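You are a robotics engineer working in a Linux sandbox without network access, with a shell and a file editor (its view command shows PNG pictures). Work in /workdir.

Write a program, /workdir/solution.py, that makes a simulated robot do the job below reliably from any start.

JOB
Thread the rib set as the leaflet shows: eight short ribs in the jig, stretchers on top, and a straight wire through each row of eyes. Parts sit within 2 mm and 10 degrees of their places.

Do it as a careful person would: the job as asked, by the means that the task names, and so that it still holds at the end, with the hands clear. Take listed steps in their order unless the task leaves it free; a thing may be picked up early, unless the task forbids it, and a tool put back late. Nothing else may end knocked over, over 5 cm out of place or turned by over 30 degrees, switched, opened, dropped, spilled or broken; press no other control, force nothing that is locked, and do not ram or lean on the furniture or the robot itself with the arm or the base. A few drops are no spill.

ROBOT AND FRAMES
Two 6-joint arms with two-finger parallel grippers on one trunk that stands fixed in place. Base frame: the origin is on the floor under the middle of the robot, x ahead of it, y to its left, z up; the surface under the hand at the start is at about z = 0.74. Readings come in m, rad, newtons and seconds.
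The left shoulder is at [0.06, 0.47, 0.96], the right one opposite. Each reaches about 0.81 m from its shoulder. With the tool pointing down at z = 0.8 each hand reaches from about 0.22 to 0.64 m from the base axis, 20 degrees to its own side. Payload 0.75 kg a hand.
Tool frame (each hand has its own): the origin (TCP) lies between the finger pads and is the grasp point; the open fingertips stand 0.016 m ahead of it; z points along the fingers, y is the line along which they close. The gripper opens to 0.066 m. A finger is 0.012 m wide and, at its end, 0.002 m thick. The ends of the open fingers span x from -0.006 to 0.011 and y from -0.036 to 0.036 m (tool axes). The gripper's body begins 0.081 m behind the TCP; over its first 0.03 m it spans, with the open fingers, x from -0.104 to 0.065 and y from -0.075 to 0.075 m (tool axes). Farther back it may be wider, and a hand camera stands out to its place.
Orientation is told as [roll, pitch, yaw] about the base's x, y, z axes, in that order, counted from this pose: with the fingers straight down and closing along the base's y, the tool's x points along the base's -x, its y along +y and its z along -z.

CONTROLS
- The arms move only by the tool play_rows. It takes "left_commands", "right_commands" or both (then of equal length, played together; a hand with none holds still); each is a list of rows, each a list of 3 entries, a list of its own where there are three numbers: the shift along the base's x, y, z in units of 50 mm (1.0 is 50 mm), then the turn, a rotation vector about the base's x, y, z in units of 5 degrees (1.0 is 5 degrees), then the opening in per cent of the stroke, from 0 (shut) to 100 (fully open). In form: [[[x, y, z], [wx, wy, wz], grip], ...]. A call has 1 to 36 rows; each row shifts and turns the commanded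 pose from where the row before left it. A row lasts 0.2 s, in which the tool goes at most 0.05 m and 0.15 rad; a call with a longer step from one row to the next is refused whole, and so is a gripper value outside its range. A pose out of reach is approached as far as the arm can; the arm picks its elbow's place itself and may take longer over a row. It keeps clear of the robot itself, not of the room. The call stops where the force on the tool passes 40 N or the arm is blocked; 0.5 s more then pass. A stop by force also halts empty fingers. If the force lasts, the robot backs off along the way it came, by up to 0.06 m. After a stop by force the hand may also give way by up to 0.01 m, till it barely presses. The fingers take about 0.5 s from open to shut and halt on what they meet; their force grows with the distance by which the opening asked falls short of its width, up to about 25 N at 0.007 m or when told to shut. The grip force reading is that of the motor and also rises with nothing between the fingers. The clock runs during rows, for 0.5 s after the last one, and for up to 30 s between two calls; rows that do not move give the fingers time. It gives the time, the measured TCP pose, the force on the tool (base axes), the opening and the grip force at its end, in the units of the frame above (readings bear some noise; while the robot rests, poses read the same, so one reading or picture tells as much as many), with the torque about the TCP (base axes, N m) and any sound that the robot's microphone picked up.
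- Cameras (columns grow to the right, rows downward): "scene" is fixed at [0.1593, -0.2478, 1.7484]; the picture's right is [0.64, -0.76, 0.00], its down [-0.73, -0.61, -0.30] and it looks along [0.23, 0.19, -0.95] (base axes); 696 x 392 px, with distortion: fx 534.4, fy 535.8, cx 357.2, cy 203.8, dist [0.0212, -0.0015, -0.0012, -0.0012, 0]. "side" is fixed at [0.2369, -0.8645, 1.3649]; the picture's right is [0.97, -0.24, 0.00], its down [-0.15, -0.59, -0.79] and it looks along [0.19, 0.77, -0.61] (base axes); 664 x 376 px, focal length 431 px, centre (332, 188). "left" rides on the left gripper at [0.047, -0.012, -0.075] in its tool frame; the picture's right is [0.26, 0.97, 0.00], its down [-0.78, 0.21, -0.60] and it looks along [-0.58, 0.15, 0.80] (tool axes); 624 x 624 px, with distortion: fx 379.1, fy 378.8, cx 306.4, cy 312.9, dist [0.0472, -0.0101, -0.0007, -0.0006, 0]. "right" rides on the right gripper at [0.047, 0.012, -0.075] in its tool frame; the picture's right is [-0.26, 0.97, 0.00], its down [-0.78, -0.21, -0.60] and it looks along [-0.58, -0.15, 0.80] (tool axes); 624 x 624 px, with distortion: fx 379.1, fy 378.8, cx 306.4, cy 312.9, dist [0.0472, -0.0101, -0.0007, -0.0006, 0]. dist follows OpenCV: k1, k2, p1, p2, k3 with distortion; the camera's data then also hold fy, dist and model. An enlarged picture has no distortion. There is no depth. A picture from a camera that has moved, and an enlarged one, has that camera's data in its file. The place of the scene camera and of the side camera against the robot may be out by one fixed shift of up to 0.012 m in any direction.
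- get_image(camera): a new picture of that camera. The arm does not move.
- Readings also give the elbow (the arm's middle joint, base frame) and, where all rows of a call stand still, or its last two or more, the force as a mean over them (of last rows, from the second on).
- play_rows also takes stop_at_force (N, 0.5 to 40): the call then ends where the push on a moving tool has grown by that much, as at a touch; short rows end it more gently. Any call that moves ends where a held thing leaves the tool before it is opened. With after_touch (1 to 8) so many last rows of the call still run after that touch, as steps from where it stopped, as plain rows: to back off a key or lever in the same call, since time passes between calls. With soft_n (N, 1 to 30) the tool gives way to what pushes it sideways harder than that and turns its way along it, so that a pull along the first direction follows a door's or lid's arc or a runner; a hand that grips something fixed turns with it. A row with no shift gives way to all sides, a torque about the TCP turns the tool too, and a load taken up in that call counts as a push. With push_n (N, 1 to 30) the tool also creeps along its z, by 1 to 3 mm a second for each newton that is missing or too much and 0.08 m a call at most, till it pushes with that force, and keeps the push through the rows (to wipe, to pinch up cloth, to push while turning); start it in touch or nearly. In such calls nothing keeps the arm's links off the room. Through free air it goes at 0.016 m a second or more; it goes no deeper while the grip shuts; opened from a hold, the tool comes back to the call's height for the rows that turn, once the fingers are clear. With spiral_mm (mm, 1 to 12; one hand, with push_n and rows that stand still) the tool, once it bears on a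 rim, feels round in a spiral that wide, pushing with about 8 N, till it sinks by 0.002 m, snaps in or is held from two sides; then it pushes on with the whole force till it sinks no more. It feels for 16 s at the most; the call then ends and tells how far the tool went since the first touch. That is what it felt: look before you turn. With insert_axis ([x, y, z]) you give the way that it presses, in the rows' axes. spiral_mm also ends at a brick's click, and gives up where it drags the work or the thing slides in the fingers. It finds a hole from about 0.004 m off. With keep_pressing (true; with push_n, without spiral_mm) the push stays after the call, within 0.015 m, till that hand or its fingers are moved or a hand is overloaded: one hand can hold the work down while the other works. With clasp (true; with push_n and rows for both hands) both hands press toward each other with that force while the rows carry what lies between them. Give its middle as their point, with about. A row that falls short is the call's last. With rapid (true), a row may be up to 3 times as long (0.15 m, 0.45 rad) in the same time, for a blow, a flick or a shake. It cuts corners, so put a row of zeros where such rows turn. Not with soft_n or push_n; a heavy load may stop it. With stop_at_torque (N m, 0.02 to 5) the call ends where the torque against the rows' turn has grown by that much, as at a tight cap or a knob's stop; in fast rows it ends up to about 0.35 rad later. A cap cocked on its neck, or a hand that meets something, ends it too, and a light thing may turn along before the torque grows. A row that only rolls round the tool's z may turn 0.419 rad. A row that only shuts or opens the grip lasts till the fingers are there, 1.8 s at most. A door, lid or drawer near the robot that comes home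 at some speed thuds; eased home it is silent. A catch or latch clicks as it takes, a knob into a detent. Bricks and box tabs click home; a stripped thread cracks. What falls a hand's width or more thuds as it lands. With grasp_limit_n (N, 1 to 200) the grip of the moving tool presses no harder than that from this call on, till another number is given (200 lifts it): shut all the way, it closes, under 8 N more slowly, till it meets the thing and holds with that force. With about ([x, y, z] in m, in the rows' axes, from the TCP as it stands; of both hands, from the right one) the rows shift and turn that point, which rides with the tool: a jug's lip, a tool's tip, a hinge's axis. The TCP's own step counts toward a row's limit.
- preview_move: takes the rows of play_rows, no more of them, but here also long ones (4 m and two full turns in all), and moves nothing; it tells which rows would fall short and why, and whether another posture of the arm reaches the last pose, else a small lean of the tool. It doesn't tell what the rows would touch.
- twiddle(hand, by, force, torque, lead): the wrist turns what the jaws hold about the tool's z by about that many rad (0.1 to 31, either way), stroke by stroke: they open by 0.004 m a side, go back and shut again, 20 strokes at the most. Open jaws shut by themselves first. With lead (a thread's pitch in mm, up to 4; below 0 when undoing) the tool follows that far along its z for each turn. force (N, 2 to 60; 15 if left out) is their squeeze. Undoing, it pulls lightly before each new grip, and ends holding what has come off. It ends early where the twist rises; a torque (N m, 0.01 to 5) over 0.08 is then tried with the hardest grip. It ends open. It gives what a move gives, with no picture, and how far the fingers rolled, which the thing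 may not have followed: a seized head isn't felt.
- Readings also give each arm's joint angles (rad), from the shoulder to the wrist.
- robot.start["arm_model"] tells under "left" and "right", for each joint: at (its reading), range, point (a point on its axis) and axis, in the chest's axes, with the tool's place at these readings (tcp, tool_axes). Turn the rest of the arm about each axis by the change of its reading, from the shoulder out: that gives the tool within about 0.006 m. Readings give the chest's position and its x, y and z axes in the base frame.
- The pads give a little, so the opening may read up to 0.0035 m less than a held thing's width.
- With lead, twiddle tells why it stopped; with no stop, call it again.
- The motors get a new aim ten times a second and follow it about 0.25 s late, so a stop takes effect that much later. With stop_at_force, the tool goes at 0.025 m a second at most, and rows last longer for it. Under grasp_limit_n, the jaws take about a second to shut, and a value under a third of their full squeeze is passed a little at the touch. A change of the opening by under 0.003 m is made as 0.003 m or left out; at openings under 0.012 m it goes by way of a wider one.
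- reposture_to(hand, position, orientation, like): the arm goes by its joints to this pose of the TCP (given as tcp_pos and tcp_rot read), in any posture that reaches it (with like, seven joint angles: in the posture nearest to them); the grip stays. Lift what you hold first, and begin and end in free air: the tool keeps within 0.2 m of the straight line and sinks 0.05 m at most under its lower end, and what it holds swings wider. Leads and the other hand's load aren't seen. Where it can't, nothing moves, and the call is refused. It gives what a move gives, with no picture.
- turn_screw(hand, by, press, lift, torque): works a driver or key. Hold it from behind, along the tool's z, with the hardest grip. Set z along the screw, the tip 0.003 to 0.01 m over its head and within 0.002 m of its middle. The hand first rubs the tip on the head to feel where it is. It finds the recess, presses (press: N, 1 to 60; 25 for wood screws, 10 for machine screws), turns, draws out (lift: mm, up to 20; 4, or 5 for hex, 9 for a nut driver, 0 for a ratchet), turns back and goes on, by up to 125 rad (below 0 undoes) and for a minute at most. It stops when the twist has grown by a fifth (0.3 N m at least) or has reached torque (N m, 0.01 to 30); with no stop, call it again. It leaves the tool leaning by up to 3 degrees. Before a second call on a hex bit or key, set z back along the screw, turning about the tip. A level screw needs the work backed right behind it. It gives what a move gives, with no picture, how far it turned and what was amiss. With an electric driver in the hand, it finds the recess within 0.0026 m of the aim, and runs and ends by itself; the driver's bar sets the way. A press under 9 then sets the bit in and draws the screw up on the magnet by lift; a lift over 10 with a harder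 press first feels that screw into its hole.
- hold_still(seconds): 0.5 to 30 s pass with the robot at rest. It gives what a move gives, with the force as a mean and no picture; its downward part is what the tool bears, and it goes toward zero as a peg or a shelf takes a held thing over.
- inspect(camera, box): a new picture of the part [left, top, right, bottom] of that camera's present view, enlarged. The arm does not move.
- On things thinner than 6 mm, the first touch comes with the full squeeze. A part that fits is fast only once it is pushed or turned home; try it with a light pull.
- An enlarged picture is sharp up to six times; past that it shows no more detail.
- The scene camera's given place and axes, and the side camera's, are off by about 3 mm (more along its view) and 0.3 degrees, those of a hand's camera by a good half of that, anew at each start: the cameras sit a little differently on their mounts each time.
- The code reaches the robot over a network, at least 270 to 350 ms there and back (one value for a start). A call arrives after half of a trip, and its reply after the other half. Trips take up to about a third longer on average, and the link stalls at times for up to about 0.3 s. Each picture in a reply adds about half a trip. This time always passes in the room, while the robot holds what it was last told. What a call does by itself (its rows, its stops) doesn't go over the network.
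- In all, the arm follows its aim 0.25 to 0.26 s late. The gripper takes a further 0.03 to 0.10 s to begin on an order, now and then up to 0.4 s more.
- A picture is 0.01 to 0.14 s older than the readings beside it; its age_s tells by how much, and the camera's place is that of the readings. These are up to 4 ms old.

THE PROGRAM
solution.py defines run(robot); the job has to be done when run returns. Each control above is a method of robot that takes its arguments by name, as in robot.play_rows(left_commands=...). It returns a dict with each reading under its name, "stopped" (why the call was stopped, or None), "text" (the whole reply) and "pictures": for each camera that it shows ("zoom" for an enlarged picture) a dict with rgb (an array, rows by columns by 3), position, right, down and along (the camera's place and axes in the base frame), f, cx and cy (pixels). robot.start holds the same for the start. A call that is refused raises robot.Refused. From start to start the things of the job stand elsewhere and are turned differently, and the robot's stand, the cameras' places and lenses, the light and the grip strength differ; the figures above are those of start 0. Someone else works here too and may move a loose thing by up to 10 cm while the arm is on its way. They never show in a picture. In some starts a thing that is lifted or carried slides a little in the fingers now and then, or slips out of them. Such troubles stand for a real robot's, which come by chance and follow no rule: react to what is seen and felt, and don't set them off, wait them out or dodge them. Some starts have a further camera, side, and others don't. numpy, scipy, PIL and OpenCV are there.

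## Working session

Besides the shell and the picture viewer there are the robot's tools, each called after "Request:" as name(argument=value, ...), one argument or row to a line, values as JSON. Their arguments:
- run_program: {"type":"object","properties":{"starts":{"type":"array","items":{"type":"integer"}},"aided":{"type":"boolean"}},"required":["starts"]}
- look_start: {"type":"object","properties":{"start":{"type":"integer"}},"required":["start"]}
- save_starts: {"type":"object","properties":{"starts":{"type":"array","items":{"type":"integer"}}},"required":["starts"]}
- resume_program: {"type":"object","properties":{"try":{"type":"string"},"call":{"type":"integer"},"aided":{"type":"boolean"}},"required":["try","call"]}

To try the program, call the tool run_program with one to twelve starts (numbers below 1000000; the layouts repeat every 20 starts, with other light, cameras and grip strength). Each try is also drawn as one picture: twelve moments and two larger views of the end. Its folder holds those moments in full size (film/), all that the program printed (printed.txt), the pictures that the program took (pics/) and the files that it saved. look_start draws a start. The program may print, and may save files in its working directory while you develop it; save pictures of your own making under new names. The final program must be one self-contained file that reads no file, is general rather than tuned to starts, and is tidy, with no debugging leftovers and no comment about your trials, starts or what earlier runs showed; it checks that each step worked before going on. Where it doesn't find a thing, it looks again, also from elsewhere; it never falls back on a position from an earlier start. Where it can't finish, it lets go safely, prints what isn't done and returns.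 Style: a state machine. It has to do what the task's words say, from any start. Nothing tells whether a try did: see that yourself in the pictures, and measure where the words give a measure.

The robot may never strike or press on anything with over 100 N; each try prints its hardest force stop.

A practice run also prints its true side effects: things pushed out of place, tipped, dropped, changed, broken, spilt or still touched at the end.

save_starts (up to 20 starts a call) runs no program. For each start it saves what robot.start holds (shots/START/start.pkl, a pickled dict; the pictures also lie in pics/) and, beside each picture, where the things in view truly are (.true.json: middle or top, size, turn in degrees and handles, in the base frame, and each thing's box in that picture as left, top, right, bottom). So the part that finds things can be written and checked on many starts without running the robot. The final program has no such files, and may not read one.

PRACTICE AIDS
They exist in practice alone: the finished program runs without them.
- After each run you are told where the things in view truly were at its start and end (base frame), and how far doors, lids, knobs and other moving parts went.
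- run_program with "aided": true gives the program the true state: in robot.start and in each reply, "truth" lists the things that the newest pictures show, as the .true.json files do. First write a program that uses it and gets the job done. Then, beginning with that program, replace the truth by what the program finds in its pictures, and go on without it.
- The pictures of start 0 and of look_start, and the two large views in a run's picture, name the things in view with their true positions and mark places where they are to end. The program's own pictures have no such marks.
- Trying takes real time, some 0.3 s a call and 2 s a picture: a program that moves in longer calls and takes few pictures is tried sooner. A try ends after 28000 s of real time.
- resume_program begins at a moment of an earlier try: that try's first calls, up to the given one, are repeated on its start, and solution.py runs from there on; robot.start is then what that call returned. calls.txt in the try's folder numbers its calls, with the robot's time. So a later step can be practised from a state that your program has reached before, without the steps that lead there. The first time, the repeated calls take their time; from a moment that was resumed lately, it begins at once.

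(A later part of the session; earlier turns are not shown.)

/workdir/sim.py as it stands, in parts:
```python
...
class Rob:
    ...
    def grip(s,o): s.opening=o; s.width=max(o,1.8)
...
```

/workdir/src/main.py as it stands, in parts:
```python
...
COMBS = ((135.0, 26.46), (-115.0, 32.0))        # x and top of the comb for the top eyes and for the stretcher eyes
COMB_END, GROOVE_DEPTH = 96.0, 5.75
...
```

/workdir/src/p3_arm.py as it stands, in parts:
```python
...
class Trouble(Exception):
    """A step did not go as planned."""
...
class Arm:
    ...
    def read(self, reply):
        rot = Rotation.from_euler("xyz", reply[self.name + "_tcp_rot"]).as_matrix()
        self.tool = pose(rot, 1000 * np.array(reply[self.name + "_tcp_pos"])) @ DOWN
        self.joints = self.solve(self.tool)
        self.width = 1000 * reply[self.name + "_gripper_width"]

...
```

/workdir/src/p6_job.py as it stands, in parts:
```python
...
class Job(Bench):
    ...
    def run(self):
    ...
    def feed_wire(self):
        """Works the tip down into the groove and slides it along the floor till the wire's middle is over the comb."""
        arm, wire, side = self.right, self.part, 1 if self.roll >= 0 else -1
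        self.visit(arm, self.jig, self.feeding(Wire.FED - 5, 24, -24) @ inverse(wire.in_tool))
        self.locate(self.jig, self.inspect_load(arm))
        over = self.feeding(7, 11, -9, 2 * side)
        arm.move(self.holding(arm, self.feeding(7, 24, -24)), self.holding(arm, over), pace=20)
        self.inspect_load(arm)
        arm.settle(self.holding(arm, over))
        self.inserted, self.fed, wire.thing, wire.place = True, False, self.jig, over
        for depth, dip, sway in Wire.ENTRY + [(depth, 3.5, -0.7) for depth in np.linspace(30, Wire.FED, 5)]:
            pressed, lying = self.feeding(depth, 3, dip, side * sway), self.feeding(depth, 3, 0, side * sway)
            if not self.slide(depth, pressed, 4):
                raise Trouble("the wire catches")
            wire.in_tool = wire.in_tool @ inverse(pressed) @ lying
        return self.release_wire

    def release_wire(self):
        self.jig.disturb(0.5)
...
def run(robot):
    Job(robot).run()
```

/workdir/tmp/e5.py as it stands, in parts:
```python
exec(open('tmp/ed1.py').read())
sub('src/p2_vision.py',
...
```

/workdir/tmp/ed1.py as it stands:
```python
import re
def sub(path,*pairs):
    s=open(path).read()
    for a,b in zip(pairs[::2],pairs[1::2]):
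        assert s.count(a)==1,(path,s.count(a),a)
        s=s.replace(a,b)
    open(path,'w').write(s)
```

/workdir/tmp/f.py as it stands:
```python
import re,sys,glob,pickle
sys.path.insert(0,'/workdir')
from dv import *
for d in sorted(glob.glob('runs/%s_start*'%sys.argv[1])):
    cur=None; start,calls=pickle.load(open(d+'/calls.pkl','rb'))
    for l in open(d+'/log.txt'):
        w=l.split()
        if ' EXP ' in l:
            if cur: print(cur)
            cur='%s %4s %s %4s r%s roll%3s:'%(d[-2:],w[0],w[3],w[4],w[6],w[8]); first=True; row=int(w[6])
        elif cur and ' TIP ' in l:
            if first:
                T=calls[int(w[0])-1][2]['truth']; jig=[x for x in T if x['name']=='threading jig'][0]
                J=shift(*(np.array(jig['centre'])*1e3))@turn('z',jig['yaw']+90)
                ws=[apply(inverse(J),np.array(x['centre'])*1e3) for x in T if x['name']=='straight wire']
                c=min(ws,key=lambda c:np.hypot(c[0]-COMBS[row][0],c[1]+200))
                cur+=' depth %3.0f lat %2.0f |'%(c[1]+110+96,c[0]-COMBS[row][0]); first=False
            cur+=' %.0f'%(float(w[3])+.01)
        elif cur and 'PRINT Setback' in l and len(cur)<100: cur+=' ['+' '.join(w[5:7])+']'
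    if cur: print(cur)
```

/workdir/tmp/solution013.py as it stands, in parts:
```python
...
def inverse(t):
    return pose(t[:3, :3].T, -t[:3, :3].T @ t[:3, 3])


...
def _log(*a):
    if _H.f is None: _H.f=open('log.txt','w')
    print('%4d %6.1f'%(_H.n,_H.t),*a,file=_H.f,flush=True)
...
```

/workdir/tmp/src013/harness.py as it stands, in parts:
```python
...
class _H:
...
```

```bash
cd /workdir; python3 - <<'E'
exec(open('tmp/ed1.py').read())
sub('src/p6_job.py',
'''            if not self.slide(depth, pressed, 4):
                raise Trouble("the wire catches")
            wire.in_tool = wire.in_tool @ inverse(pressed) @ lying
''','''            wire.in_tool = wire.in_tool @ inverse(pressed) @ lying
            if not self.slide(depth, lying, 4):
                raise Trouble("the wire catches")
''')
E
cat > tmp/exp3.py <<'E'

class Exp(Job):
    def __init__(s,r):
        super().__init__(r); s.rng=np.random.default_rng(int(abs(r.start['left_tcp_pos'][0])*1e4)); s.mode=s.rng.integers(4); s.forced=False
        s.lose=s.rng.choice([50,70,90]); s.loserow=1-s.mode%2; s.feeding_now=False
        mv=s.right.move
        def move(*g,**k):
            mv(*g,**k)
            if s.inserted and s.right.load:
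                W=[w for w in _H.calls[-1][2].get('truth') or [] if w['name']=='straight wire']
                if W:
                    w=min(W,key=lambda w:np.linalg.norm(np.array(w['centre'])*1e3-s.right.tool[:3,3]))
                    _log('  TIP %.1f top %.1f'%tuple(np.array(w['foot_top_z'])*1e3-740-(COMBS[s.row][1]-GROOVE_DEPTH)),w['yaw'])
        s.right.move=move
    def slide(s,depth,place,pace):
        if pace==4 and s.row==s.loserow and s.lose and depth>s.lose+10:
            s.lose=0; _log('FORCED LOSS',depth); s.right.load=None; s.right.grip(14); raise Trouble('forced loss')
        return super().slide(depth,place,pace)
    def feed_wire(s):
        _log('EXP','D',0,'row',s.row,'roll',s.roll)
        return super().feed_wire()
    def check_wire(s):
        r=super().check_wire()
        if not s.forced and s.row==s.mode%2:
            if s.mode<2 or s.threaded[s.row]:
                s.forced=True; _log('FORCED DRAW',s.mode); s.threaded[s.row]=False; s.inserted=True; s.part.mishaps=3; return s.survey
        return r
def _main(robot): Exp(robot).run()
E
./build.sh tmp/exp3.py; (python3 sim.py 0 6 4 11 1 > tmp/s1.txt 2>&1 &) ; python3 sim.py 10 3 5 2 8 | cut -c1-220; sleep 5; cut -c1-220 tmp/s1.txt
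```

```text
10  rows 2551 room 0.22 dq 0.20 lj0:0.40/0.84 rj0:0.40/0.84 lr3:0.26/0.84 lr0:0.22/0.84 H rj1:0.40/0.84 H rw1:0.40/1.00 rw0:0.40/1.00 rj1:0.40/1.00 rj1:0.30/1.00 lj0:0.40/1.00 lj0:0.26/1.00 lj0:0.34/1.00 rj0:0.40/1.00 lj
3  rows 2471 room 0.14 dq 0.16 lj0:0.40/0.84 rj0:0.40/0.84 lr1:0.38/0.84 lr1:0.40/0.76 rw1:0.40/1.00 rw0:0.40/1.00 rj1:0.28/1.00 rj1:0.40/1.00 lj0:0.40/1.00 rj0:0.40/1.00 rw1:0.35/1.00
5  rows 2338 room 0.11 dq 0.19 lj0:0.40/0.84 rj0:0.40/0.84 lr3:0.38/0.84 lr0:0.11/0.84 rw1:0.40/1.00 rw0:0.38/1.00 rj0:0.40/0.88 rj1:0.40/1.00 lj0:0.40/1.00 lj0:0.31/1.00 rj0:0.40/1.00 rj3:0.36/1.00 rj0:0.39/1.00
2  rows 2541 room 0.01 dq 0.17 lj0:0.40/0.84 rj0:0.40/0.84 lr3:0.23/0.84 lr0:0.10/0.84 H rj1:0.40/0.84 H rw1:0.40/1.00 rw0:0.10/0.72 rj0:0.26/0.88 rj4:0.29/1.00 lj0:0.39/1.00 lj3:0.40/1.00 lj0:0.40/1.00 rj0:0.40/1.00 rj5
8  rows 2375 room 0.17 dq 0.18 lj0:0.40/0.84 rj0:0.40/0.84 lr3:0.40/0.84 lr1:0.40/0.76 rw1:0.40/1.00 rw0:0.35/0.88 rj0:0.40/0.88 rj0:0.26/1.00 lj0:0.40/1.00 lj5:0.40/1.00 rj0:0.33/1.00 rj1:0.26/1.00 rw3:0.40/1.00 rj0:0.4
0  rows 2933 room 0.29 dq 0.17 lj0:0.40/0.84 rj0:0.40/0.84 lr0:0.40/0.84 rr0:0.40/0.84 H rj1:0.40/0.84 H H H H rw1:0.40/1.00 rw0:0.40/1.00 rj0:0.40/1.00 lj0:0.29/1.00 lj3:0.29/1.00 lj0:0.37/1.00 rw1:0.38/1.00 rj1:0.40/1.
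6  rows 2801 room 0.26 dq 0.21 lj0:0.40/0.84 rj0:0.40/0.84 lr0:0.40/0.84 rr0:0.40/0.84 H rj1:0.40/0.84 H H H H rw1:0.40/1.00 rw0:0.40/1.00 rj0:0.40/1.00 rj0:0.38/1.00 lj0:0.30/1.00 lj5:0.29/1.00 rj0:0.33/1.00 rw1:0.36/1.
4  rows 2695 room 0.27 dq 0.22 lj0:0.40/0.84 rj0:0.40/0.84 lr0:0.40/0.84 rr0:0.28/0.84 H rj1:0.40/0.84 H H rw1:0.40/1.00 rw0:0.40/1.00 rj0:0.40/1.00 lj0:0.36/1.00 lj1:0.27/1.00 lj0:0.40/1.00 lj0:0.35/1.00 rw1:0.36/1.00 r
11  rows 2724 room 0.26 dq 0.19 lj0:0.40/0.84 rj0:0.40/0.84 lr0:0.38/0.84 rr1:0.30/0.72 H rj1:0.40/0.84 H H H rw1:0.40/1.00 rw0:0.40/1.00 rj1:0.40/1.00 lj0:0.26/1.00 lj3:0.39/1.00 lj0:0.40/1.00 rj0:0.40/1.00 rj1:0.32/1.0
```

Request:
run_program(
  starts=[48,49,50,51,52,53,54,55,62,64,66,58],
  aided=true,
)

```text
start 48: the program ran to its end; ended at 1273 s after 492 calls; force stops 0; side effects: none; picture: runs/015_start48/film.png
truly, at the start (base frame, m): threading jig middle [0.479, 0.038, 0.756], turned -102.0 degrees; short black rib middle [0.457, 0.379, 0.764], turned -90.0 degrees; short black rib middle [0.457, 0.355, 0.764], turned -90.0 degrees; short black rib middle [0.463, 0.331, 0.764], turned 90.0 degrees; short black rib middle [0.457, 0.307, 0.764], turned -90.0 degrees; short black rib middle [0.457, 0.283, 0.764], turned -90.0 degrees; short black rib middle [0.463, 0.259, 0.764], turned 90.0 degrees; short black rib middle [0.457, 0.235, 0.764], turned -90.0 degrees; short black rib middle [0.457, 0.211, 0.764], turned -90.0 degrees; straight wire middle [0.519, -0.264, 0.759], turned -68.0 degrees; straight wire middle [0.486, -0.277, 0.759], turned -68.0 degrees; long rib holder middle [0.46, 0.295, 0.754], turned -90.0 degrees; wire holder middle [0.503, -0.27, 0.75], turned -68.0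 degrees
truly, at the end (base frame, m): threading jig middle [0.479, 0.038, 0.756], turned -102.0 degrees; short black rib middle [0.482, 0.071, 0.765], turned -102.0 degrees; short black rib middle [0.478, 0.049, 0.765], turned -102.0 degrees; short black rib middle [0.491, 0.114, 0.765], turned -102.0 degrees; short black rib middle [0.474, 0.028, 0.765], turned -102.0 degrees; short black rib middle [0.469, 0.007, 0.765], turned -102.0 degrees; short black rib middle [0.487, 0.093, 0.765], turned -102.0 degrees; short black rib middle [0.465, -0.015, 0.765], turned -102.0 degrees; short black rib middle [0.46, -0.037, 0.765], turned -102.0 degrees; straight wire middle [0.611, 0.01, 0.762], turned -101.0 degrees; straight wire middle [0.366, 0.061, 0.767], turned 78.0 degrees; long rib holder middle [0.46, 0.296, 0.754], turned -90.0 degrees; wire holder middle [0.501, -0.271, 0.75], turned -67.0 degrees; red rosette middle [0.485, -0.775, 0.76], turned -90.0 degrees; buffer spring middle [0.55, -0.775, 0.762], turned -90.0 degrees
Setback: forced loss.
calls 492 time 1273.0 real 1472

start 49: the program ran to its end; ended at 1502 s after 537 calls; force stops 0; side effects: none; picture: runs/015_start49/film.png
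truly, at the start (base frame, m): threading jig middle [0.41, -0.015, 0.756], turned -90.0 degrees; short black rib middle [0.407, 0.329, 0.764], turned -90.0 degrees; short black rib middle [0.407, 0.305, 0.764], turned -90.0 degrees; short black rib middle [0.413, 0.281, 0.764], turned 90.0 degrees; short black rib middle [0.407, 0.257, 0.764], turned -90.0 degrees; short black rib middle [0.407, 0.233, 0.764], turned -90.0 degrees; short black rib middle [0.413, 0.209, 0.764], turned 90.0 degrees; short black rib middle [0.407, 0.185, 0.764], turned -90.0 degrees; short black rib middle [0.407, 0.161, 0.764], turned -90.0 degrees; straight wire middle [0.449, -0.325, 0.759], turned -91.0 degrees; straight wire middle [0.413, -0.324, 0.759], turned -91.0 degrees; long rib holder middle [0.41, 0.245, 0.754], turned -90.0 degrees; wire holder middle [0.431, -0.325, 0.75], turned -91.0 degrees
truly, at the end (base frame, m): threading jig middle [0.41, -0.015, 0.756], turned -90.0 degrees; short black rib middle [0.406, 0.04, 0.765], turned -90.0 degrees; short black rib middle [0.407, 0.018, 0.765], turned -90.0 degrees; short black rib middle [0.407, -0.092, 0.765], turned -90.0 degrees; short black rib middle [0.406, -0.004, 0.765], turned -90.0 degrees; short black rib middle [0.407, -0.026, 0.765], turned -90.0 degrees; short black rib middle [0.407, 0.062, 0.765], turned -90.0 degrees; short black rib middle [0.407, -0.07, 0.765], turned -90.0 degrees; short black rib middle [0.407, -0.048, 0.765], turned -90.0 degrees; straight wire middle [0.295, -0.169, 0.766], turned 90.0 degrees; straight wire middle [0.545, -0.015, 0.762], turned 90.0 degrees; wire holder middle [0.429, -0.325, 0.75], turned -92.0 degrees; long rib holder middle [0.41, 0.244, 0.754], turned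 -90.0 degrees; red rosette middle [0.435, -0.825, 0.76], turned -90.0 degrees
Setback: forced loss.
Setback: the jig is not where it was.
Setback: the jig is not where it was.
Setback: the jig is not where it was.
Setback: the jig is not where it was.
Setback: the jig is not where it was.
Setback: the jig is not where it was.
Setback: the jig is not where it was.
Setback: the jig is not where it was.
Not done: the wire through the stretcher eyes.
calls 537 time 1502.2 real 1618

start 50: the program ran to its end; ended at 1372 s after 492 calls; force stops 0; side effects: none; picture: runs/015_start50/film.png
truly, at the start (base frame, m): threading jig middle [0.46, -0.015, 0.756], turned -90.0 degrees; short black rib middle [0.457, 0.329, 0.764], turned -90.0 degrees; short black rib middle [0.457, 0.305, 0.764], turned -90.0 degrees; short black rib middle [0.463, 0.281, 0.764], turned 90.0 degrees; short black rib middle [0.457, 0.257, 0.764], turned -90.0 degrees; short black rib middle [0.457, 0.233, 0.764], turned -90.0 degrees; short black rib middle [0.463, 0.209, 0.764], turned 90.0 degrees; short black rib middle [0.457, 0.185, 0.764], turned -90.0 degrees; short black rib middle [0.457, 0.161, 0.764], turned -90.0 degrees; straight wire middle [0.487, -0.334, 0.759], turned -111.0 degrees; straight wire middle [0.453, -0.321, 0.759], turned -111.0 degrees; long rib holder middle [0.46, 0.245, 0.754], turned -90.0 degrees; red cloth middle [0.793, 0.395, 0.761], its own corners [[0.743, 0.501, 0.755], [0.797, 0.432, 0.741], [0.726, 0.246, 0.741], [0.831, 0.447, 0.741]], 27% lying open; wire holder middle [0.47, -0.328, 0.75], turned -111.0 degrees
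truly, at the end (base frame, m): threading jig middle [0.46, -0.015, 0.756], turned -90.0 degrees; short black rib middle [0.456, -0.07, 0.765], turned -90.0 degrees; short black rib middle [0.456, -0.004, 0.765], turned -90.0 degrees; short black rib middle [0.457, 0.062, 0.765], turned -90.0 degrees; short black rib middle [0.457, 0.04, 0.765], turned -90.0 degrees; short black rib middle [0.457, 0.018, 0.765], turned -90.0 degrees; short black rib middle [0.456, -0.092, 0.765], turned -90.0 degrees; short black rib middle [0.457, -0.026, 0.765], turned -90.0 degrees; short black rib middle [0.456, -0.048, 0.765], turned -90.0 degrees; straight wire middle [0.345, -0.169, 0.766], turned 90.0 degrees; straight wire middle [0.595, -0.016, 0.762], turned 90.0 degrees; wire holder middle [0.47, -0.328, 0.75], turned -111.0 degrees; long rib holder middle [0.46, 0.247, 0.754], turned -90.0 degrees
Setback: forced loss.
Setback: the jig is not where it was.
Setback: the jig is not where it was.
Setback: the jig is not where it was.
Setback: the jig is not where it was.
Setback: the jig is not where it was.
Setback: the jig is not where it was.
Setback: the jig is not where it was.
Setback: the jig is not where it was.
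Not done: the wire through the stretcher eyes.
calls 492 time 1372.0 real 1466

start 51: the program ran to its end; ended at 1250 s after 472 calls; force stops 0; side effects: none; picture: runs/015_start51/film.png
truly, at the start (base frame, m): threading jig middle [0.46, -0.065, 0.756], turned -90.0 degrees; short black rib middle [0.456, 0.279, 0.764], turned -90.0 degrees; short black rib middle [0.457, 0.255, 0.764], turned -90.0 degrees; short black rib middle [0.463, 0.231, 0.764], turned 90.0 degrees; short black rib middle [0.457, 0.207, 0.764], turned -90.0 degrees; short black rib middle [0.457, 0.183, 0.764], turned -90.0 degrees; short black rib middle [0.463, 0.159, 0.764], turned 90.0 degrees; short black rib middle [0.457, 0.135, 0.764], turned -90.0 degrees; short black rib middle [0.457, 0.111, 0.764], turned -90.0 degrees; straight wire middle [0.481, -0.362, 0.759], turned -112.0 degrees; straight wire middle [0.448, -0.349, 0.759], turned -112.0 degrees; long rib holder middle [0.46, 0.195, 0.754], turned -90.0 degrees; wire holder middle [0.465, -0.356, 0.75], turned -112.0 degrees
truly, at the end (base frame, m): threading jig middle [0.46, -0.065, 0.756], turned -90.0 degrees; short black rib middle [0.457, -0.142, 0.765], turned -90.0 degrees; short black rib middle [0.457, 0.012, 0.765], turned -90.0 degrees; short black rib middle [0.457, -0.098, 0.765], turned -90.0 degrees; short black rib middle [0.457, -0.076, 0.765], turned -90.0 degrees; short black rib middle [0.457, -0.01, 0.765], turned -90.0 degrees; short black rib middle [0.457, -0.12, 0.765], turned -90.0 degrees; short black rib middle [0.457, -0.054, 0.765], turned -90.0 degrees; short black rib middle [0.457, -0.032, 0.765], turned -90.0 degrees; straight wire middle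 [0.595, -0.065, 0.762], turned -90.0 degrees; straight wire middle [0.345, -0.065, 0.767], turned 90.0 degrees; wire holder middle [0.464, -0.355, 0.75], turned -111.0 degrees; long rib holder middle [0.46, 0.194, 0.754], turned -90.0 degrees
Setback: forced loss.
calls 472 time 1250.0 real 1433

start 52: the program ran to its end; ended at 1370 s after 521 calls; force stops 0; side effects: none; picture: runs/015_start52/film.png
truly, at the start (base frame, m): threading jig middle [0.41, -0.115, 0.756], turned -90.0 degrees; short black rib middle [0.411, 0.232, 0.764], turned -88.0 degrees; short black rib middle [0.411, 0.208, 0.764], turned -88.0 degrees; short black rib middle [0.419, 0.184, 0.764], turned 92.0 degrees; short black rib middle [0.413, 0.16, 0.764], turned -88.0 degrees; short black rib middle [0.413, 0.136, 0.764], turned -88.0 degrees; short black rib middle [0.421, 0.112, 0.764], turned 92.0 degrees; short black rib middle [0.415, 0.088, 0.764], turned -88.0 degrees; short black rib middle [0.416, 0.064, 0.764], turned -88.0 degrees; straight wire middle [0.455, -0.405, 0.759], turned -126.0 degrees; straight wire middle [0.426, -0.384, 0.759], turned -126.0 degrees; long rib holder middle [0.417, 0.148, 0.754], turned -88.0 degrees
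truly, at the end (base frame, m): threading jig middle [0.41, -0.115, 0.756], turned -90.0 degrees; short black rib middle [0.407, -0.17, 0.765], turned -90.0 degrees; short black rib middle [0.406, -0.104, 0.765], turned -90.0 degrees; short black rib middle [0.406, -0.082, 0.765], turned -90.0 degrees; short black rib middle [0.407, -0.038, 0.765], turned -90.0 degrees; short black rib middle [0.406, -0.06, 0.765], turned -90.0 degrees; short black rib middle [0.407, -0.148, 0.765], turned -90.0 degrees; short black rib middle [0.406, -0.192, 0.765], turned -90.0 degrees; short black rib middle [0.406, -0.126, 0.765], turned -90.0 degrees; straight wire middle [0.545, -0.116, 0.762], turned 90.0 degrees; straight wire middle [0.295, -0.115, 0.767], turned 90.0 degrees; wire holder middle [0.441, -0.394, 0.75], turned -126.0 degrees; long rib holder middle [0.416, 0.147, 0.754], turned -88.0 degrees
Setback: forced loss.
calls 521 time 1369.8 real 1578

start 53: the program ran to its end; ended at 1336 s after 514 calls; force stops 0; side effects: none; picture: runs/015_start53/film.png
truly, at the start (base frame, m): threading jig middle [0.41, -0.015, 0.756], turned -90.0 degrees; short black rib middle [0.408, 0.325, 0.764], turned -86.0 degrees; short black rib middle [0.409, 0.301, 0.764], turned -86.0 degrees; short black rib middle [0.417, 0.277, 0.764], turned 94.0 degrees; short black rib middle [0.412, 0.253, 0.764], turned -86.0 degrees; short black rib middle [0.414, 0.229, 0.764], turned -86.0 degrees; short black rib middle [0.422, 0.205, 0.764], turned 94.0 degrees; short black rib middle [0.417, 0.181, 0.764], turned -86.0 degrees; short black rib middle [0.418, 0.157, 0.764], turned -86.0 degrees; straight wire middle [0.426, -0.289, 0.759],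 turned -80.0 degrees; straight wire middle [0.391, -0.295, 0.759], turned -80.0 degrees; wire holder middle [0.409, -0.292, 0.75], turned -80.0 degrees; long rib holder middle [0.416, 0.241, 0.754], turned -86.0 degrees; rib set leaflet middle [0.731, -0.082, 0.873], turned -96.0 degrees
truly, at the end (base frame, m): threading jig middle [0.41, -0.015, 0.756], turned -90.0 degrees; short black rib middle [0.407, -0.07, 0.765], turned -90.0 degrees; short black rib middle [0.406, 0.018, 0.765], turned -90.0 degrees; short black rib middle [0.407, -0.092, 0.765], turned -90.0 degrees; short black rib middle [0.407, -0.004, 0.765], turned -90.0 degrees; short black rib middle [0.406, 0.062, 0.765], turned -90.0 degrees; short black rib middle [0.406, 0.04, 0.765], turned -90.0 degrees; short black rib middle [0.407, -0.026, 0.765], turned -90.0 degrees; short black rib middle [0.407, -0.048, 0.765], turned -90.0 degrees; straight wire middle [0.545, -0.015, 0.762], turned -90.0 degrees; straight wire middle [0.295, -0.015, 0.767], turned -90.0 degrees; wire holder middle [0.41, -0.292, 0.75], turned -80.0 degrees; long rib holder middle [0.416, 0.24, 0.754], turned -86.0 degrees; red rosette middle [0.435, -0.825, 0.76], turned -90.0 degrees
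Setback: forced loss.
calls 514 time 1335.7 real 1491

start 54: the program ran to its end; ended at 1036 s after 377 calls; force stops 0; side effects: none; picture: runs/015_start54/film.png
truly, at the start (base frame, m): threading jig middle [0.41, -0.115, 0.756], turned -90.0 degrees; short black rib middle [0.407, 0.229, 0.764], turned -90.0 degrees; short black rib middle [0.407, 0.205, 0.764], turned -90.0 degrees; short black rib middle [0.413, 0.181, 0.764], turned 90.0 degrees; short black rib middle [0.407, 0.157, 0.764], turned -90.0 degrees; short black rib middle [0.407, 0.133, 0.764], turned -90.0 degrees; short black rib middle [0.413, 0.109, 0.764], turned 90.0 degrees; short black rib middle [0.407, 0.085, 0.764], turned -90.0 degrees; short black rib middle [0.407, 0.061, 0.764], turned -90.0 degrees; straight wire middle [0.471, -0.403, 0.759], turned -80.0 degrees; straight wire middle [0.435, -0.409, 0.759], turned -80.0 degrees; long rib holder middle [0.41, 0.145, 0.754], turned -90.0 degrees; wire holder middle [0.453, -0.406, 0.75], turned -80.0 degrees; rib set leaflet middle [0.721, -0.167, 0.873], turned -91.0 degrees
truly, at the end (base frame, m): threading jig middle [0.41, -0.115, 0.756], turned -90.0 degrees; short black rib middle [0.407, -0.148, 0.765], turned -90.0 degrees; short black rib middle [0.406, -0.038, 0.765], turned -90.0 degrees; short black rib middle [0.407, -0.104, 0.765], turned -90.0 degrees; short black rib middle [0.406, -0.126, 0.765], turned -90.0 degrees; short black rib middle [0.406, -0.082, 0.765], turned -90.0 degrees; short black rib middle [0.407, -0.17, 0.765], turned -90.0 degrees; short black rib middle [0.407, -0.06, 0.765], turned -90.0 degrees; short black rib middle [0.407, -0.192, 0.765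], turned -90.0 degrees; straight wire middle [0.545, -0.269, 0.76], turned -90.0 degrees; straight wire middle [0.433, -0.409, 0.759], turned -81.0 degrees; wire holder middle [0.451, -0.406, 0.75], turned -81.0 degrees; long rib holder middle [0.41, 0.148, 0.754], turned -90.0 degrees
Setback: forced loss.
Setback: the jig is not where it was.
Setback: the jig is not where it was.
Setback: the jig is not where it was.
Setback: the jig is not where it was.
Setback: the jig is not where it was.
Setback: the jig is not where it was.
Setback: the jig is not where it was.
Setback: the jig is not where it was.
Not done: the wire through the top eyes.
Not done: the wire through the stretcher eyes.
calls 377 time 1036.2 real 1193

start 55: the program ran to its end; ended at 1151 s after 414 calls; force stops 0; side effects: none; picture: runs/015_start55/film.png
truly, at the start (base frame, m): threading jig middle [0.46, -0.015, 0.756], turned -90.0 degrees; short black rib middle [0.457, 0.329, 0.764], turned -90.0 degrees; short black rib middle [0.457, 0.305, 0.764], turned -90.0 degrees; short black rib middle [0.463, 0.281, 0.764], turned 90.0 degrees; short black rib middle [0.457, 0.257, 0.764], turned -90.0 degrees; short black rib middle [0.457, 0.233, 0.764], turned -90.0 degrees; short black rib middle [0.463, 0.209, 0.764], turned 90.0 degrees; short black rib middle [0.457, 0.185, 0.764], turned -90.0 degrees; short black rib middle [0.457, 0.161, 0.764], turned -90.0 degrees; straight wire middle [0.486, -0.29, 0.759], turned -92.0 degrees; straight wire middle [0.45, -0.288, 0.759], turned -92.0 degrees; long rib holder middle [0.46, 0.245, 0.754], turned -90.0 degrees; wire holder middle [0.468, -0.289, 0.75], turned -92.0 degrees
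truly, at the end (base frame, m): threading jig middle [0.46, -0.015, 0.756], turned -90.0 degrees; short black rib middle [0.457, -0.067, 0.768], turned -88.0 degrees; short black rib middle [0.457, 0.018, 0.765], turned -90.0 degrees; short black rib middle [0.456, 0.062, 0.765], turned -90.0 degrees; short black rib middle [0.457, 0.04, 0.765], turned -90.0 degrees; short black rib middle [0.457, -0.004, 0.765], turned -90.0 degrees; short black rib middle [0.459, -0.073, 0.773], turned -90.0 degrees; short black rib middle [0.457, -0.048, 0.765], turned -90.0 degrees; short black rib middle [0.456, -0.026, 0.765], turned -90.0 degrees; straight wire middle [0.485, -0.289, 0.759], turned -92.0 degrees; straight wire middle [0.608, -0.155, 0.766], turned 98.0 degrees; wire holder middle [0.467, -0.289, 0.75], turned -92.0 degrees; long rib holder middle [0.46, 0.244, 0.754], turned -90.0 degrees
Setback: forced loss.
Setback: the wire catches.
Setback: a rib seems to have left its slot.
Setback: the rib is not seated.
Setback: the rib is not where it was.
Setback: a rib is missing.
Setback: a rib is missing.
Setback: the rib is not where it was.
Setback: a rib is missing.
Not done: the rib for slot 7 from the left.
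Not done: the rib for slot 8 from the left.
Not done: the wire through the top eyes.
Not done: the wire through the stretcher eyes.
calls 414 time 1150.6 real 1268

start 62: the program ran to its end; ended at 1383 s after 531 calls; force stops 0; side effects: none; picture: runs/015_start62/film.png
truly, at the start (base frame, m): threading jig middle [0.51, 0.035, 0.756], turned -90.0 degrees; short black rib middle [0.507, 0.379, 0.764], turned -90.0 degrees; short black rib middle [0.507, 0.355, 0.764], turned -90.0 degrees; short black rib middle [0.513, 0.331, 0.764], turned 90.0 degrees; short black rib middle [0.507, 0.307, 0.764], turned -90.0 degrees; short black rib middle [0.507, 0.283, 0.764], turned -90.0 degrees; short black rib middle [0.513, 0.259, 0.764], turned 90.0 degrees; short black rib middle [0.507, 0.235, 0.764], turned -90.0 degrees; short black rib middle [0.507, 0.211, 0.764], turned -90.0 degrees; straight wire middle [0.566, -0.255, 0.759], turned -72.0 degrees; straight wire middle [0.532, -0.267, 0.759], turned -72.0 degrees; long rib holder middle [0.51, 0.295, 0.754], turned -90.0 degrees
truly, at the end (base frame, m): threading jig middle [0.51, 0.035, 0.756], turned -90.0 degrees; short black rib middle [0.506, -0.02, 0.765], turned -90.0 degrees; short black rib middle [0.507, 0.068, 0.765], turned -90.0 degrees; short black rib middle [0.506, 0.09, 0.765], turned -90.0 degrees; short black rib middle [0.507, 0.046, 0.765], turned -90.0 degrees; short black rib middle [0.507, 0.024, 0.765], turned -90.0 degrees; short black rib middle [0.506, 0.112, 0.765], turned -90.0 degrees; short black rib middle [0.506, -0.042, 0.765], turned -90.0 degrees; short black rib middle [0.506, 0.002, 0.765], turned -90.0 degrees; straight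 wire middle [0.395, 0.035, 0.767], turned -90.0 degrees; straight wire middle [0.645, 0.035, 0.762], turned 90.0 degrees; long rib holder middle [0.51, 0.295, 0.754], turned -90.0 degrees; wire holder middle [0.543, -0.263, 0.75], turned -72.0 degrees
Setback: forced loss.
calls 531 time 1382.8 real 1513

start 64: the program ran to its end; ended at 1281 s after 482 calls; force stops 0; side effects: none; picture: runs/015_start64/film.png
truly, at the start (base frame, m): threading jig middle [0.41, -0.065, 0.756], turned -90.0 degrees; short black rib middle [0.407, 0.279, 0.764], turned -90.0 degrees; short black rib middle [0.407, 0.255, 0.764], turned -90.0 degrees; short black rib middle [0.413, 0.231, 0.764], turned 90.0 degrees; short black rib middle [0.407, 0.207, 0.764], turned -90.0 degrees; short black rib middle [0.407, 0.183, 0.764], turned -90.0 degrees; short black rib middle [0.413, 0.159, 0.764], turned 90.0 degrees; short black rib middle [0.407, 0.135, 0.764], turned -90.0 degrees; short black rib middle [0.407, 0.111, 0.764], turned -90.0 degrees; straight wire middle [0.425, -0.336, 0.759], turned -96.0 degrees; straight wire middle [0.389, -0.332, 0.759], turned -96.0 degrees; long rib holder middle [0.41, 0.195, 0.754], turned -90.0 degrees; wire holder middle [0.407, -0.334, 0.75], turned -96.0 degrees
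truly, at the end (base frame, m): threading jig middle [0.41, -0.065, 0.756], turned -90.0 degrees; short black rib middle [0.407, -0.098, 0.765], turned -90.0 degrees; short black rib middle [0.407, -0.142, 0.765], turned -90.0 degrees; short black rib middle [0.407, -0.12, 0.765], turned -90.0 degrees; short black rib middle [0.407, 0.012, 0.765], turned -90.0 degrees; short black rib middle [0.407, -0.032, 0.765], turned -90.0 degrees; short black rib middle [0.407, -0.01, 0.765], turned -90.0 degrees; short black rib middle [0.406, -0.054, 0.765], turned -90.0 degrees; short black rib middle [0.407, -0.076, 0.765], turned -90.0 degrees; straight wire middle [0.295, -0.065, 0.767], turned -90.0 degrees; straight wire middle [0.545, -0.065, 0.762], turned 90.0 degrees; wire holder middle [0.405, -0.334, 0.75], turned -96.0 degrees; long rib holder middle [0.41, 0.192, 0.754], turned -89.0 degrees
Setback: forced loss.
calls 482 time 1280.6 real 1428

start 66: the program ran to its end; ended at 1416 s after 524 calls; force stops 0; side effects: none; picture: runs/015_start66/film.png
truly, at the start (base frame, m): threading jig middle [0.46, -0.115, 0.756], turned -90.0 degrees; short black rib middle [0.457, 0.229, 0.764], turned -90.0 degrees; short black rib middle [0.457, 0.205, 0.764], turned -90.0 degrees; short black rib middle [0.463, 0.181, 0.764], turned 90.0 degrees; short black rib middle [0.457, 0.157, 0.764], turned -90.0 degrees; short black rib middle [0.457, 0.133, 0.764], turned -90.0 degrees; short black rib middle [0.463, 0.109, 0.764], turned 90.0 degrees; short black rib middle [0.457, 0.085, 0.764], turned -90.0 degrees; short black rib middle [0.457, 0.061, 0.764], turned -90.0 degrees; straight wire middle [0.457, -0.378, 0.759], turned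 -92.0 degrees; straight wire middle [0.421, -0.376, 0.759], turned -92.0 degrees; long rib holder middle [0.46, 0.145, 0.754], turned -90.0 degrees; wire holder middle [0.439, -0.377, 0.75], turned -92.0 degrees
truly, at the end (base frame, m): threading jig middle [0.46, -0.115, 0.756], turned -90.0 degrees; short black rib middle [0.457, -0.082, 0.765], turned -90.0 degrees; short black rib middle [0.457, -0.104, 0.765], turned -90.0 degrees; short black rib middle [0.457, -0.17, 0.765], turned -90.0 degrees; short black rib middle [0.457, -0.126, 0.765], turned -90.0 degrees; short black rib middle [0.457, -0.06, 0.765], turned -90.0 degrees; short black rib middle [0.457, -0.192, 0.765], turned -90.0 degrees; short black rib middle [0.457, -0.038, 0.765], turned -90.0 degrees; short black rib middle [0.457, -0.148, 0.765], turned -90.0 degrees; straight wire middle [0.595, -0.114, 0.762], turned 90.0 degrees; straight wire middle [0.345, -0.115, 0.767], turned 90.0 degrees; wire holder middle [0.437, -0.377, 0.75], turned -92.0 degrees; long rib holder middle [0.46, 0.148, 0.754], turned -90.0 degrees
Setback: forced loss.
calls 524 time 1416.3 real 1568

start 58: the program ran to its end; ended at 932 s after 330 calls; force stops 0; side effects: none; picture: runs/015_start58/film.png
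truly, at the start (base frame, m): threading jig middle [0.41, 0.035, 0.756], turned -90.0 degrees; short black rib middle [0.409, 0.378, 0.764], turned -89.0 degrees; short black rib middle [0.409, 0.354, 0.764], turned -89.0 degrees; short black rib middle [0.417, 0.33, 0.764], turned 91.0 degrees; short black rib middle [0.41, 0.306, 0.764], turned -89.0 degrees; short black rib middle [0.411, 0.282, 0.764], turned -89.0 degrees; short black rib middle [0.418, 0.258, 0.764], turned 91.0 degrees; short black rib middle [0.412, 0.234, 0.764], turned -89.0 degrees; short black rib middle [0.413, 0.21, 0.764], turned -89.0 degrees; straight wire middle [0.437, -0.251, 0.759], turned -88.0 degrees; straight wire middle [0.401, -0.252, 0.759], turned -88.0 degrees; long rib holder middle [0.414, 0.294, 0.754], turned -89.0 degrees; wire holder middle [0.419, -0.252, 0.75], turned -88.0 degrees
truly, at the end (base frame, m): threading jig middle [0.41, 0.035, 0.756], turned -90.0 degrees; short black rib middle [0.407, 0.002, 0.765], turned -90.0 degrees; short black rib middle [0.406, 0.09, 0.765], turned -90.0 degrees; short black rib middle [0.406, 0.047, 0.765], turned -90.0 degrees; short black rib middle [0.407, 0.068, 0.765], turned -90.0 degrees; short black rib middle [0.406, 0.025, 0.765], turned -90.0 degrees; short black rib middle [0.407, 0.112, 0.765], turned -90.0 degrees; short black rib middle [0.407, -0.02, 0.765], turned -90.0 degrees; short black rib middle [0.407, -0.042, 0.765], turned -90.0 degrees; straight wire middle [0.545, -0.119, 0.76], turned -90.0 degrees; straight wire middle [0.402, -0.252, 0.759], turned -88.0 degrees; long rib holder middle [0.414, 0.295, 0.754], turned -88.0 degrees; wire holder middle [0.421, -0.252, 0.75], turned -88.0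 degrees; red rosette middle [0.435, -0.775, 0.76], turned -90.0 degrees; buffer spring middle [0.5, -0.775, 0.762], turned -90.0 degrees; short shaft middle [0.565, -0.775, 0.836], turned -90.0 degrees
Setback: forced loss.
Setback: the jig is not where it was.
Setback: the jig is not where it was.
Setback: the jig is not where it was.
Setback: the jig is not where it was.
Setback: the jig is not where it was.
Setback: the jig is not where it was.
Setback: the jig is not where it was.
Setback: the jig is not where it was.
Not done: the wire through the top eyes.
Not done: the wire through the stretcher eyes.
calls 330 time 931.6 real 1089
```

```bash
cd /workdir; python3 tmp/f.py 015 | cut -c1-150; a=$(grep -n "FORCED LOSS" runs/015_start55/log.txt | head -1 | cut -d: -f1); n=$(grep -n "wire catches" runs/015_start55/log.txt | head -1 | cut -d: -f1); sed -n "$((n-45)),$((n+25))p" runs/015_start55/log.txt | grep -v "fit \|bands\|gap\|SEATED\|part rib\|ALONG\|sight\|doubt" | cut -c1-170
```

```text
48  203 D    0 r0 roll 15: depth  10 lat  4 | 1 0 0 0 0 0 0 0 0 0 0 0 1 -3 1 1 2 2 3 3 4
48  313 D    0 r0 roll 15: depth  10 lat  5 | 3 0 0 0 0 0 0 0
48  375 D    0 r1 roll-20: depth   7 lat -0 | 2 1 1 1 1 1 1 [loss.] 1 1 1 -0 1 1
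48  439 D    0 r1 roll-15: depth   7 lat -0 | -0 -0 -0 -0 -0 -0 -0 -0
49  211 D    0 r0 roll 10: depth   9 lat  4 | 3 0 0 0 0 0 0 0 0 0 0 0 0 1 0 0 1 1 1 2 3
49  324 D    0 r0 roll 10: depth  10 lat  3 | 3 0 0 0 0 0 0 0
49  386 D    0 r1 roll -5: depth   8 lat -1 | 2 -0 -0 1 1 [loss.] [jig is] [jig is] [jig is] [jig is]
50  226 D    0 r0 roll 25: depth  10 lat  3 | 0 0 0 0 0 0 0 1 1 0 0 0 0 0 1 0
50  298 D    0 r0 roll 25: depth   9 lat  3 | 2 0 0 0 0 0 0 0
50  362 D    0 r1 roll  0: depth   9 lat  3 | 4 -0 -0 -0 -0 [loss.] [jig is] [jig is] [jig is] [jig is]
51  238 D    0 r0 roll 15: depth   9 lat  3 | 2 0 0 0 0 0 [loss.] 1 1 1 1 1
51  295 D    0 r0 roll 15: depth   8 lat  3 | 3 0 0 0 0 0 0 0
51  358 D    0 r1 roll -5: depth   7 lat -1 | -0 -0 -0 -0 -0 -0 1 -0 1 -0 1 1 1 2 2 1
51  423 D    0 r1 roll -5: depth   8 lat -2 | 3 -0 -0 -0 -0 1 -0 1
52  241 D    0 r0 roll  0: depth   8 lat  5 | 5 2 0 0 0 0 [loss.] 0 0 0 0 0
52  298 D    0 r0 roll  0: depth   8 lat  2 | 1 0 0 0 0 0 0 0
52  360 D    0 r1 roll-10: depth   8 lat -1 | -0 -0 -0 -0 -0 -0 -0 -0 -0 -0 1 1 1 1 1 2 2 1 2 1 2
52  471 D    0 r1 roll-10: depth   9 lat -2 | 2 -0 -0 -0 -0 -0 -0 1
53  225 D    0 r0 roll 10: depth   7 lat  4 | 2 0 0 0 0 0 0 0 0 1 0 0 1 1 0 0 0 1 0 0 1
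53  338 D    0 r0 roll 10: depth   8 lat  3 | 4 0 0 0 0 0 0 0
53  401 D    0 r1 roll -5: depth   7 lat -1 | 1 -0 -0 -0 1 -0 1 [loss.] -0 1 2 2 -0 2
53  463 D    0 r1 roll -5: depth   7 lat -1 | -0 -0 -0 -0 1 -0 1 1
54  249 D    0 r0 roll  0: depth   8 lat  5 | 1 3 0 0 0 [loss.] [jig is] [jig is] [jig is] [jig is] [jig is]
55  220 D    0 r0 roll 20: depth   9 lat  4 | 4 3 0 0 0 [loss.] -5 -5 -5 -5
55  278 D    0 r0 roll 20: depth  10 lat  2 | 1 1 1 1 2 [wire catches.] 4 5 5 4 [rib seems] [rib is]
58  198 D    0 r0 roll 15: depth   9 lat  2 | 1 0 0 0 0 [loss.] [jig is] [jig is] [jig is] [jig is] [jig is]
62  223 D    0 r0 roll 30: depth   9 lat  2 | 0 0 0 0 0 0 0 [loss.] 0 1 0 0 0 1
62  285 D    0 r0 roll 30: depth   8 lat  2 | 0 0 0 0 0 0 0 1
62  356 D    0 r1 roll  0: depth   7 lat  1 | -0 -0 -0 -0 1 -0 1 -0 1 -0 -0 1 1 1 -0 -0 -0 -0 1 1 2
62  479 D    0 r1 roll  0: depth   7 lat  1 | -0 -0 -0 -0 -0 -0 -0 -0
64  235 D    0 r0 roll  0: depth   7 lat  4 | 5 2 0 0 0 0 0 0 0 0 0 1 1 0 1
64  305 D    0 r0 roll  0: depth   7 lat  2 | 2 0 0 0 0 0 0 1
64  369 D    0 r1 roll-10: depth   9 lat  0 | -0 -0 -0 -0 1 -0 [loss.] -0 1 2 2 2
64  433 D    0 r1 roll -5: depth   6 lat -1 | 1 -0 -0 -0 -0 -0 -0 -0
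66  255 D    0 r0 roll  5: depth   8 lat  3 | 2 0 0 0 0 0 [loss.] 0 0 0 1 1
66  314 D    0 r0 roll  5: depth   8 lat  4 | 3 1 0 0 0 0 0 0
66  402 D    0 r1 roll -5: depth   8 lat -3 | 3 -0 -0 -0 -0 -0 -0 -0 1 1 2 -0 1 1 2 1
66  472 D    0 r1 roll -5: depth   8 lat -1 | -0 -0 -0 -0 -0 -0 1 1
 276  733.0   part wire [ 109.78  -17.19   17.68 -110.22  -18.85   17.44] roll 0.0
 277  735.3   rows r 1 w 0.3 ff 18.1 F [-2.6, -1.3, 2.1] 
 278  737.2     TRUTH straight wire [ 485. -289.  774.] -92.0 [220.   1.   1.]
 278  737.2   rows r 5 w 0.3 ff 18.8 F [2.7, 1.0, -1.4] 
 278  737.2   move r at [ 484. -315.  784.] miss [-0.39 0.01 -0.68 |2.0 -2.0 -0.1] q [0.21 0.57 1.77 0.5  0.76 1.39]
 278  737.2 EXP D 0 row 0 roll 20
 278  737.2 STATE feed_wire slot 7 [('r', -65, 25)] real 888
 279  741.6     TRUTH straight wire [ 592. -107.  786.] -86.0 [220.   1.   1.]
 279  741.6   rows r 18 w 0.3 ff 18.6 F [0.5, 1.2, 1.3] 
 279  741.6   travel r at [ 590. -130.  798.] miss [0.56 -0.87 0.23 |-4.7 -0.1 -0.5] q [0.52 0.88 1.14 0.26 0.66 1.73]
 280  741.6   load in jig [ 126.17   16.22   43.63  140.17 -203.32   46.  ] roll 19.5
 281  745.5     TRUTH straight wire [ 595. -212.  772.] -88.0 [220.   1.   1.]
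 281  745.5   rows r 12 w 0.3 ff 18.1 F [0.1, -0.2, 1.0] 
 281  745.5   move r at [ 592. -236.  783.] miss [0.33 -1.97 0.98 |7.6 1.0 -0.3] q [0.34 0.77 1.42 0.41 0.56 1.45]
 282  745.5   load in jig [ 131.87  -88.63   28.19  137.87 -308.5    32.73] roll 19.1
 283  747.3   rows r 2 w 0.3 ff 17.8 F [0.8, -0.5, -2.7] 
 283  747.3   move r at [ 592. -238.  783.] miss [-1.03 -1.44 0.75 |3.2 -6.4 1.8] q [0.34 0.77 1.42 0.4  0.55 1.46]
 284  748.5   rows r 2 w 0.3 ff 18.5 F [-3.3, -0.3, -0.6] 
 284  748.5   move r at [ 593. -237.  784.] miss [-0.27 -0.65 0.53 |2.8 -1.0 2.0] q [0.34 0.77 1.41 0.41 0.55 1.46]
 285  750.4     TRUTH straight wire [ 597. -211.  765.] -89.0 [220.   1.   1.]
 285  750.4     TRUTH straight wire [ 595. -168.  762.] 90.0 [220.   1.   1.]
 285  750.4   rows r 5 w 0.3 ff 18.9 F [-6.1, -2.0, 2.0] 
 285  750.4   move r at [ 594. -235.  777.] miss [1.16 -0.24 0.62 |5.1 -0.1 -4.6] q [0.35 0.79 1.41 0.35 0.54 1.53]
 285  750.4   TIP 1.3 top 7.3 -89.0
 286  752.0   rows r 4 w 0.3 ff 18.1 F [6.2, 1.8, -2.0] 
 286  752.0   move r at [ 588. -233.  780.] miss [-0.11 1.30 -1.39 |-5.9 -0.2 1.3] q [0.39 0.77 1.42 0.17 0.53 1.72]
 286  752.0   TIP 1.3 top 11.3 -91.0
 287  753.6     TRUTH straight wire [ 595. -209.  766.] -90.0 [220.   1.   1.]
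 287  753.6   rows r 4 w 0.3 ff 18.2 F [-5.0, -3.2, 2.5] 
 287  753.6   move r at [ 591. -230.  778.] miss [-2.59 0.70 -0.36 |0.8 2.6 6.0] q [0.41 0.79 1.38 0.09 0.56 1.81]
 287  753.6   TIP 1.3 top 9.3 -90.0
 288  756.3     TRUTH straight wire [ 595. -164.  761.] 90.0 [220.   1.   1.]
 288  756.3   rows r 9 w 0.3 ff 18.7 F [-5.7, -4.3, 2.6] 
 288  756.3   move r at [ 591. -212.  779.] miss [-1.74 0.86 -0.28 |-0.4 -0.5 -1.9] q [0.45 0.81 1.33 0.01 0.6  1.91]
 288  756.3   TIP 1.3 top 9.3 -90.0
 289  759.1     TRUTH straight wire [ 597. -178.  764.] -89.0 [220.   1.   1.]
 289  759.1     TRUTH straight wire [ 596. -162.  760.] 91.0 [220.   1.   1.]
 289  759.1   rows r 10 w 0.3 ff 18.5 F [-7.5, -7.5, 2.8] 
 289  759.1   move r at [ 592. -198.  776.] miss [-10.86 1.04 1.61 |2.0 -11.0 6.6] q [ 0.49  0.85  1.26 -0.07  0.65  2.01]
 289  759.1   TIP 2.3 top 4.3 -89.0
 289  759.1 PRINT Setback: the wire catches.
 289  759.1 STATE recover slot 7 [('r', -65, 25)] real 918
 289  759.1 STATE withdraw_wire slot 7 [('r', -65, 25)] real 918
 290  760.8     TRUTH short black rib [456. -93. 767.] -90.0 [  4. 283.  12.]
 290  760.8     TRUTH straight wire [ 595. -183.  767.] -90.0 [220.   1.   1.]
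 290  760.8   rows r 4 w 0.3 ff 18.0 F [6.8, 3.8, -2.0] 
 290  760.8   move r at [ 590. -203.  779.] miss [0.11 0.27 -0.15 |-1.9 -2.2 7.7] q [ 0.48  0.83  1.29 -0.06  0.64  2.  ]
 290  760.8   TIP 4.3 top 8.3 -90.0
 291  762.8     TRUTH short black rib [457. -96. 768.] -92.0 [  4. 283.  12.]
 291  762.8     TRUTH straight wire [ 595. -197.  768.] -90.0 [220.   1.   1.]
 291  762.8     TRUTH straight wire [ 597. -175.  765.] 91.0 [220.   1.   1.]
 291  762.8   rows r 6 w 0.3 ff 18.6 F [6.1, 3.3, -1.8] 
 291  762.8   move r at [ 590. -217.  780.] miss [1.14 0.38 -0.25 |-4.6 1.3 5.6] q [ 0.45  0.81  1.33 -0.04  0.61  1.96]
 291  762.8   TIP 5.3 top 9.3 -90.0
 292  764.9     TRUTH short black rib [457. -73. 769.] -91.0 [  4. 283.  12.]
 292  764.9     TRUTH straight wire [ 595. -214.  768.] -89.0 [220.   1.   1.]
 292  764.9     TRUTH straight wire [ 596. -183.  756.] 91.0 [220.   1.   1.]
 292  764.9   rows r 6 w 0.3 ff 18.0 F [6.5, 2.9, -3.2] 
 292  764.9   move r at [ 590. -234.  780.] miss [0.02 -0.12 -0.61 |-2.9 0.8 -2.4] q [ 0.42  0.78  1.37 -0.03  0.59  1.91]
 292  764.9   TIP 5.3 top 9.3 -89.0
 293  766.9     TRUTH straight wire [ 595. -229.  767.] -89.0 [220.   1.   1.]
 293  766.9   rows r 6 w 0.3 ff 18.2 F [5.5, 3.1, -2.1] 
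 293  766.9   move r at [ 591. -249.  779.] miss [0.14 0.25 0.59 |-3.2 4.5 0.9] q [ 0.4   0.77  1.4  -0.01  0.57  1.87]
 293  766.9   TIP 4.3 top 8.3 -89.0
 294  770.6     TRUTH straight wire [ 484. -288.  792.] -92.0 [220.   1.   1.]
 294  770.6   rows r 14 w 0.3 ff 18.1 F [1.0, 0.6, 1.1] 
```

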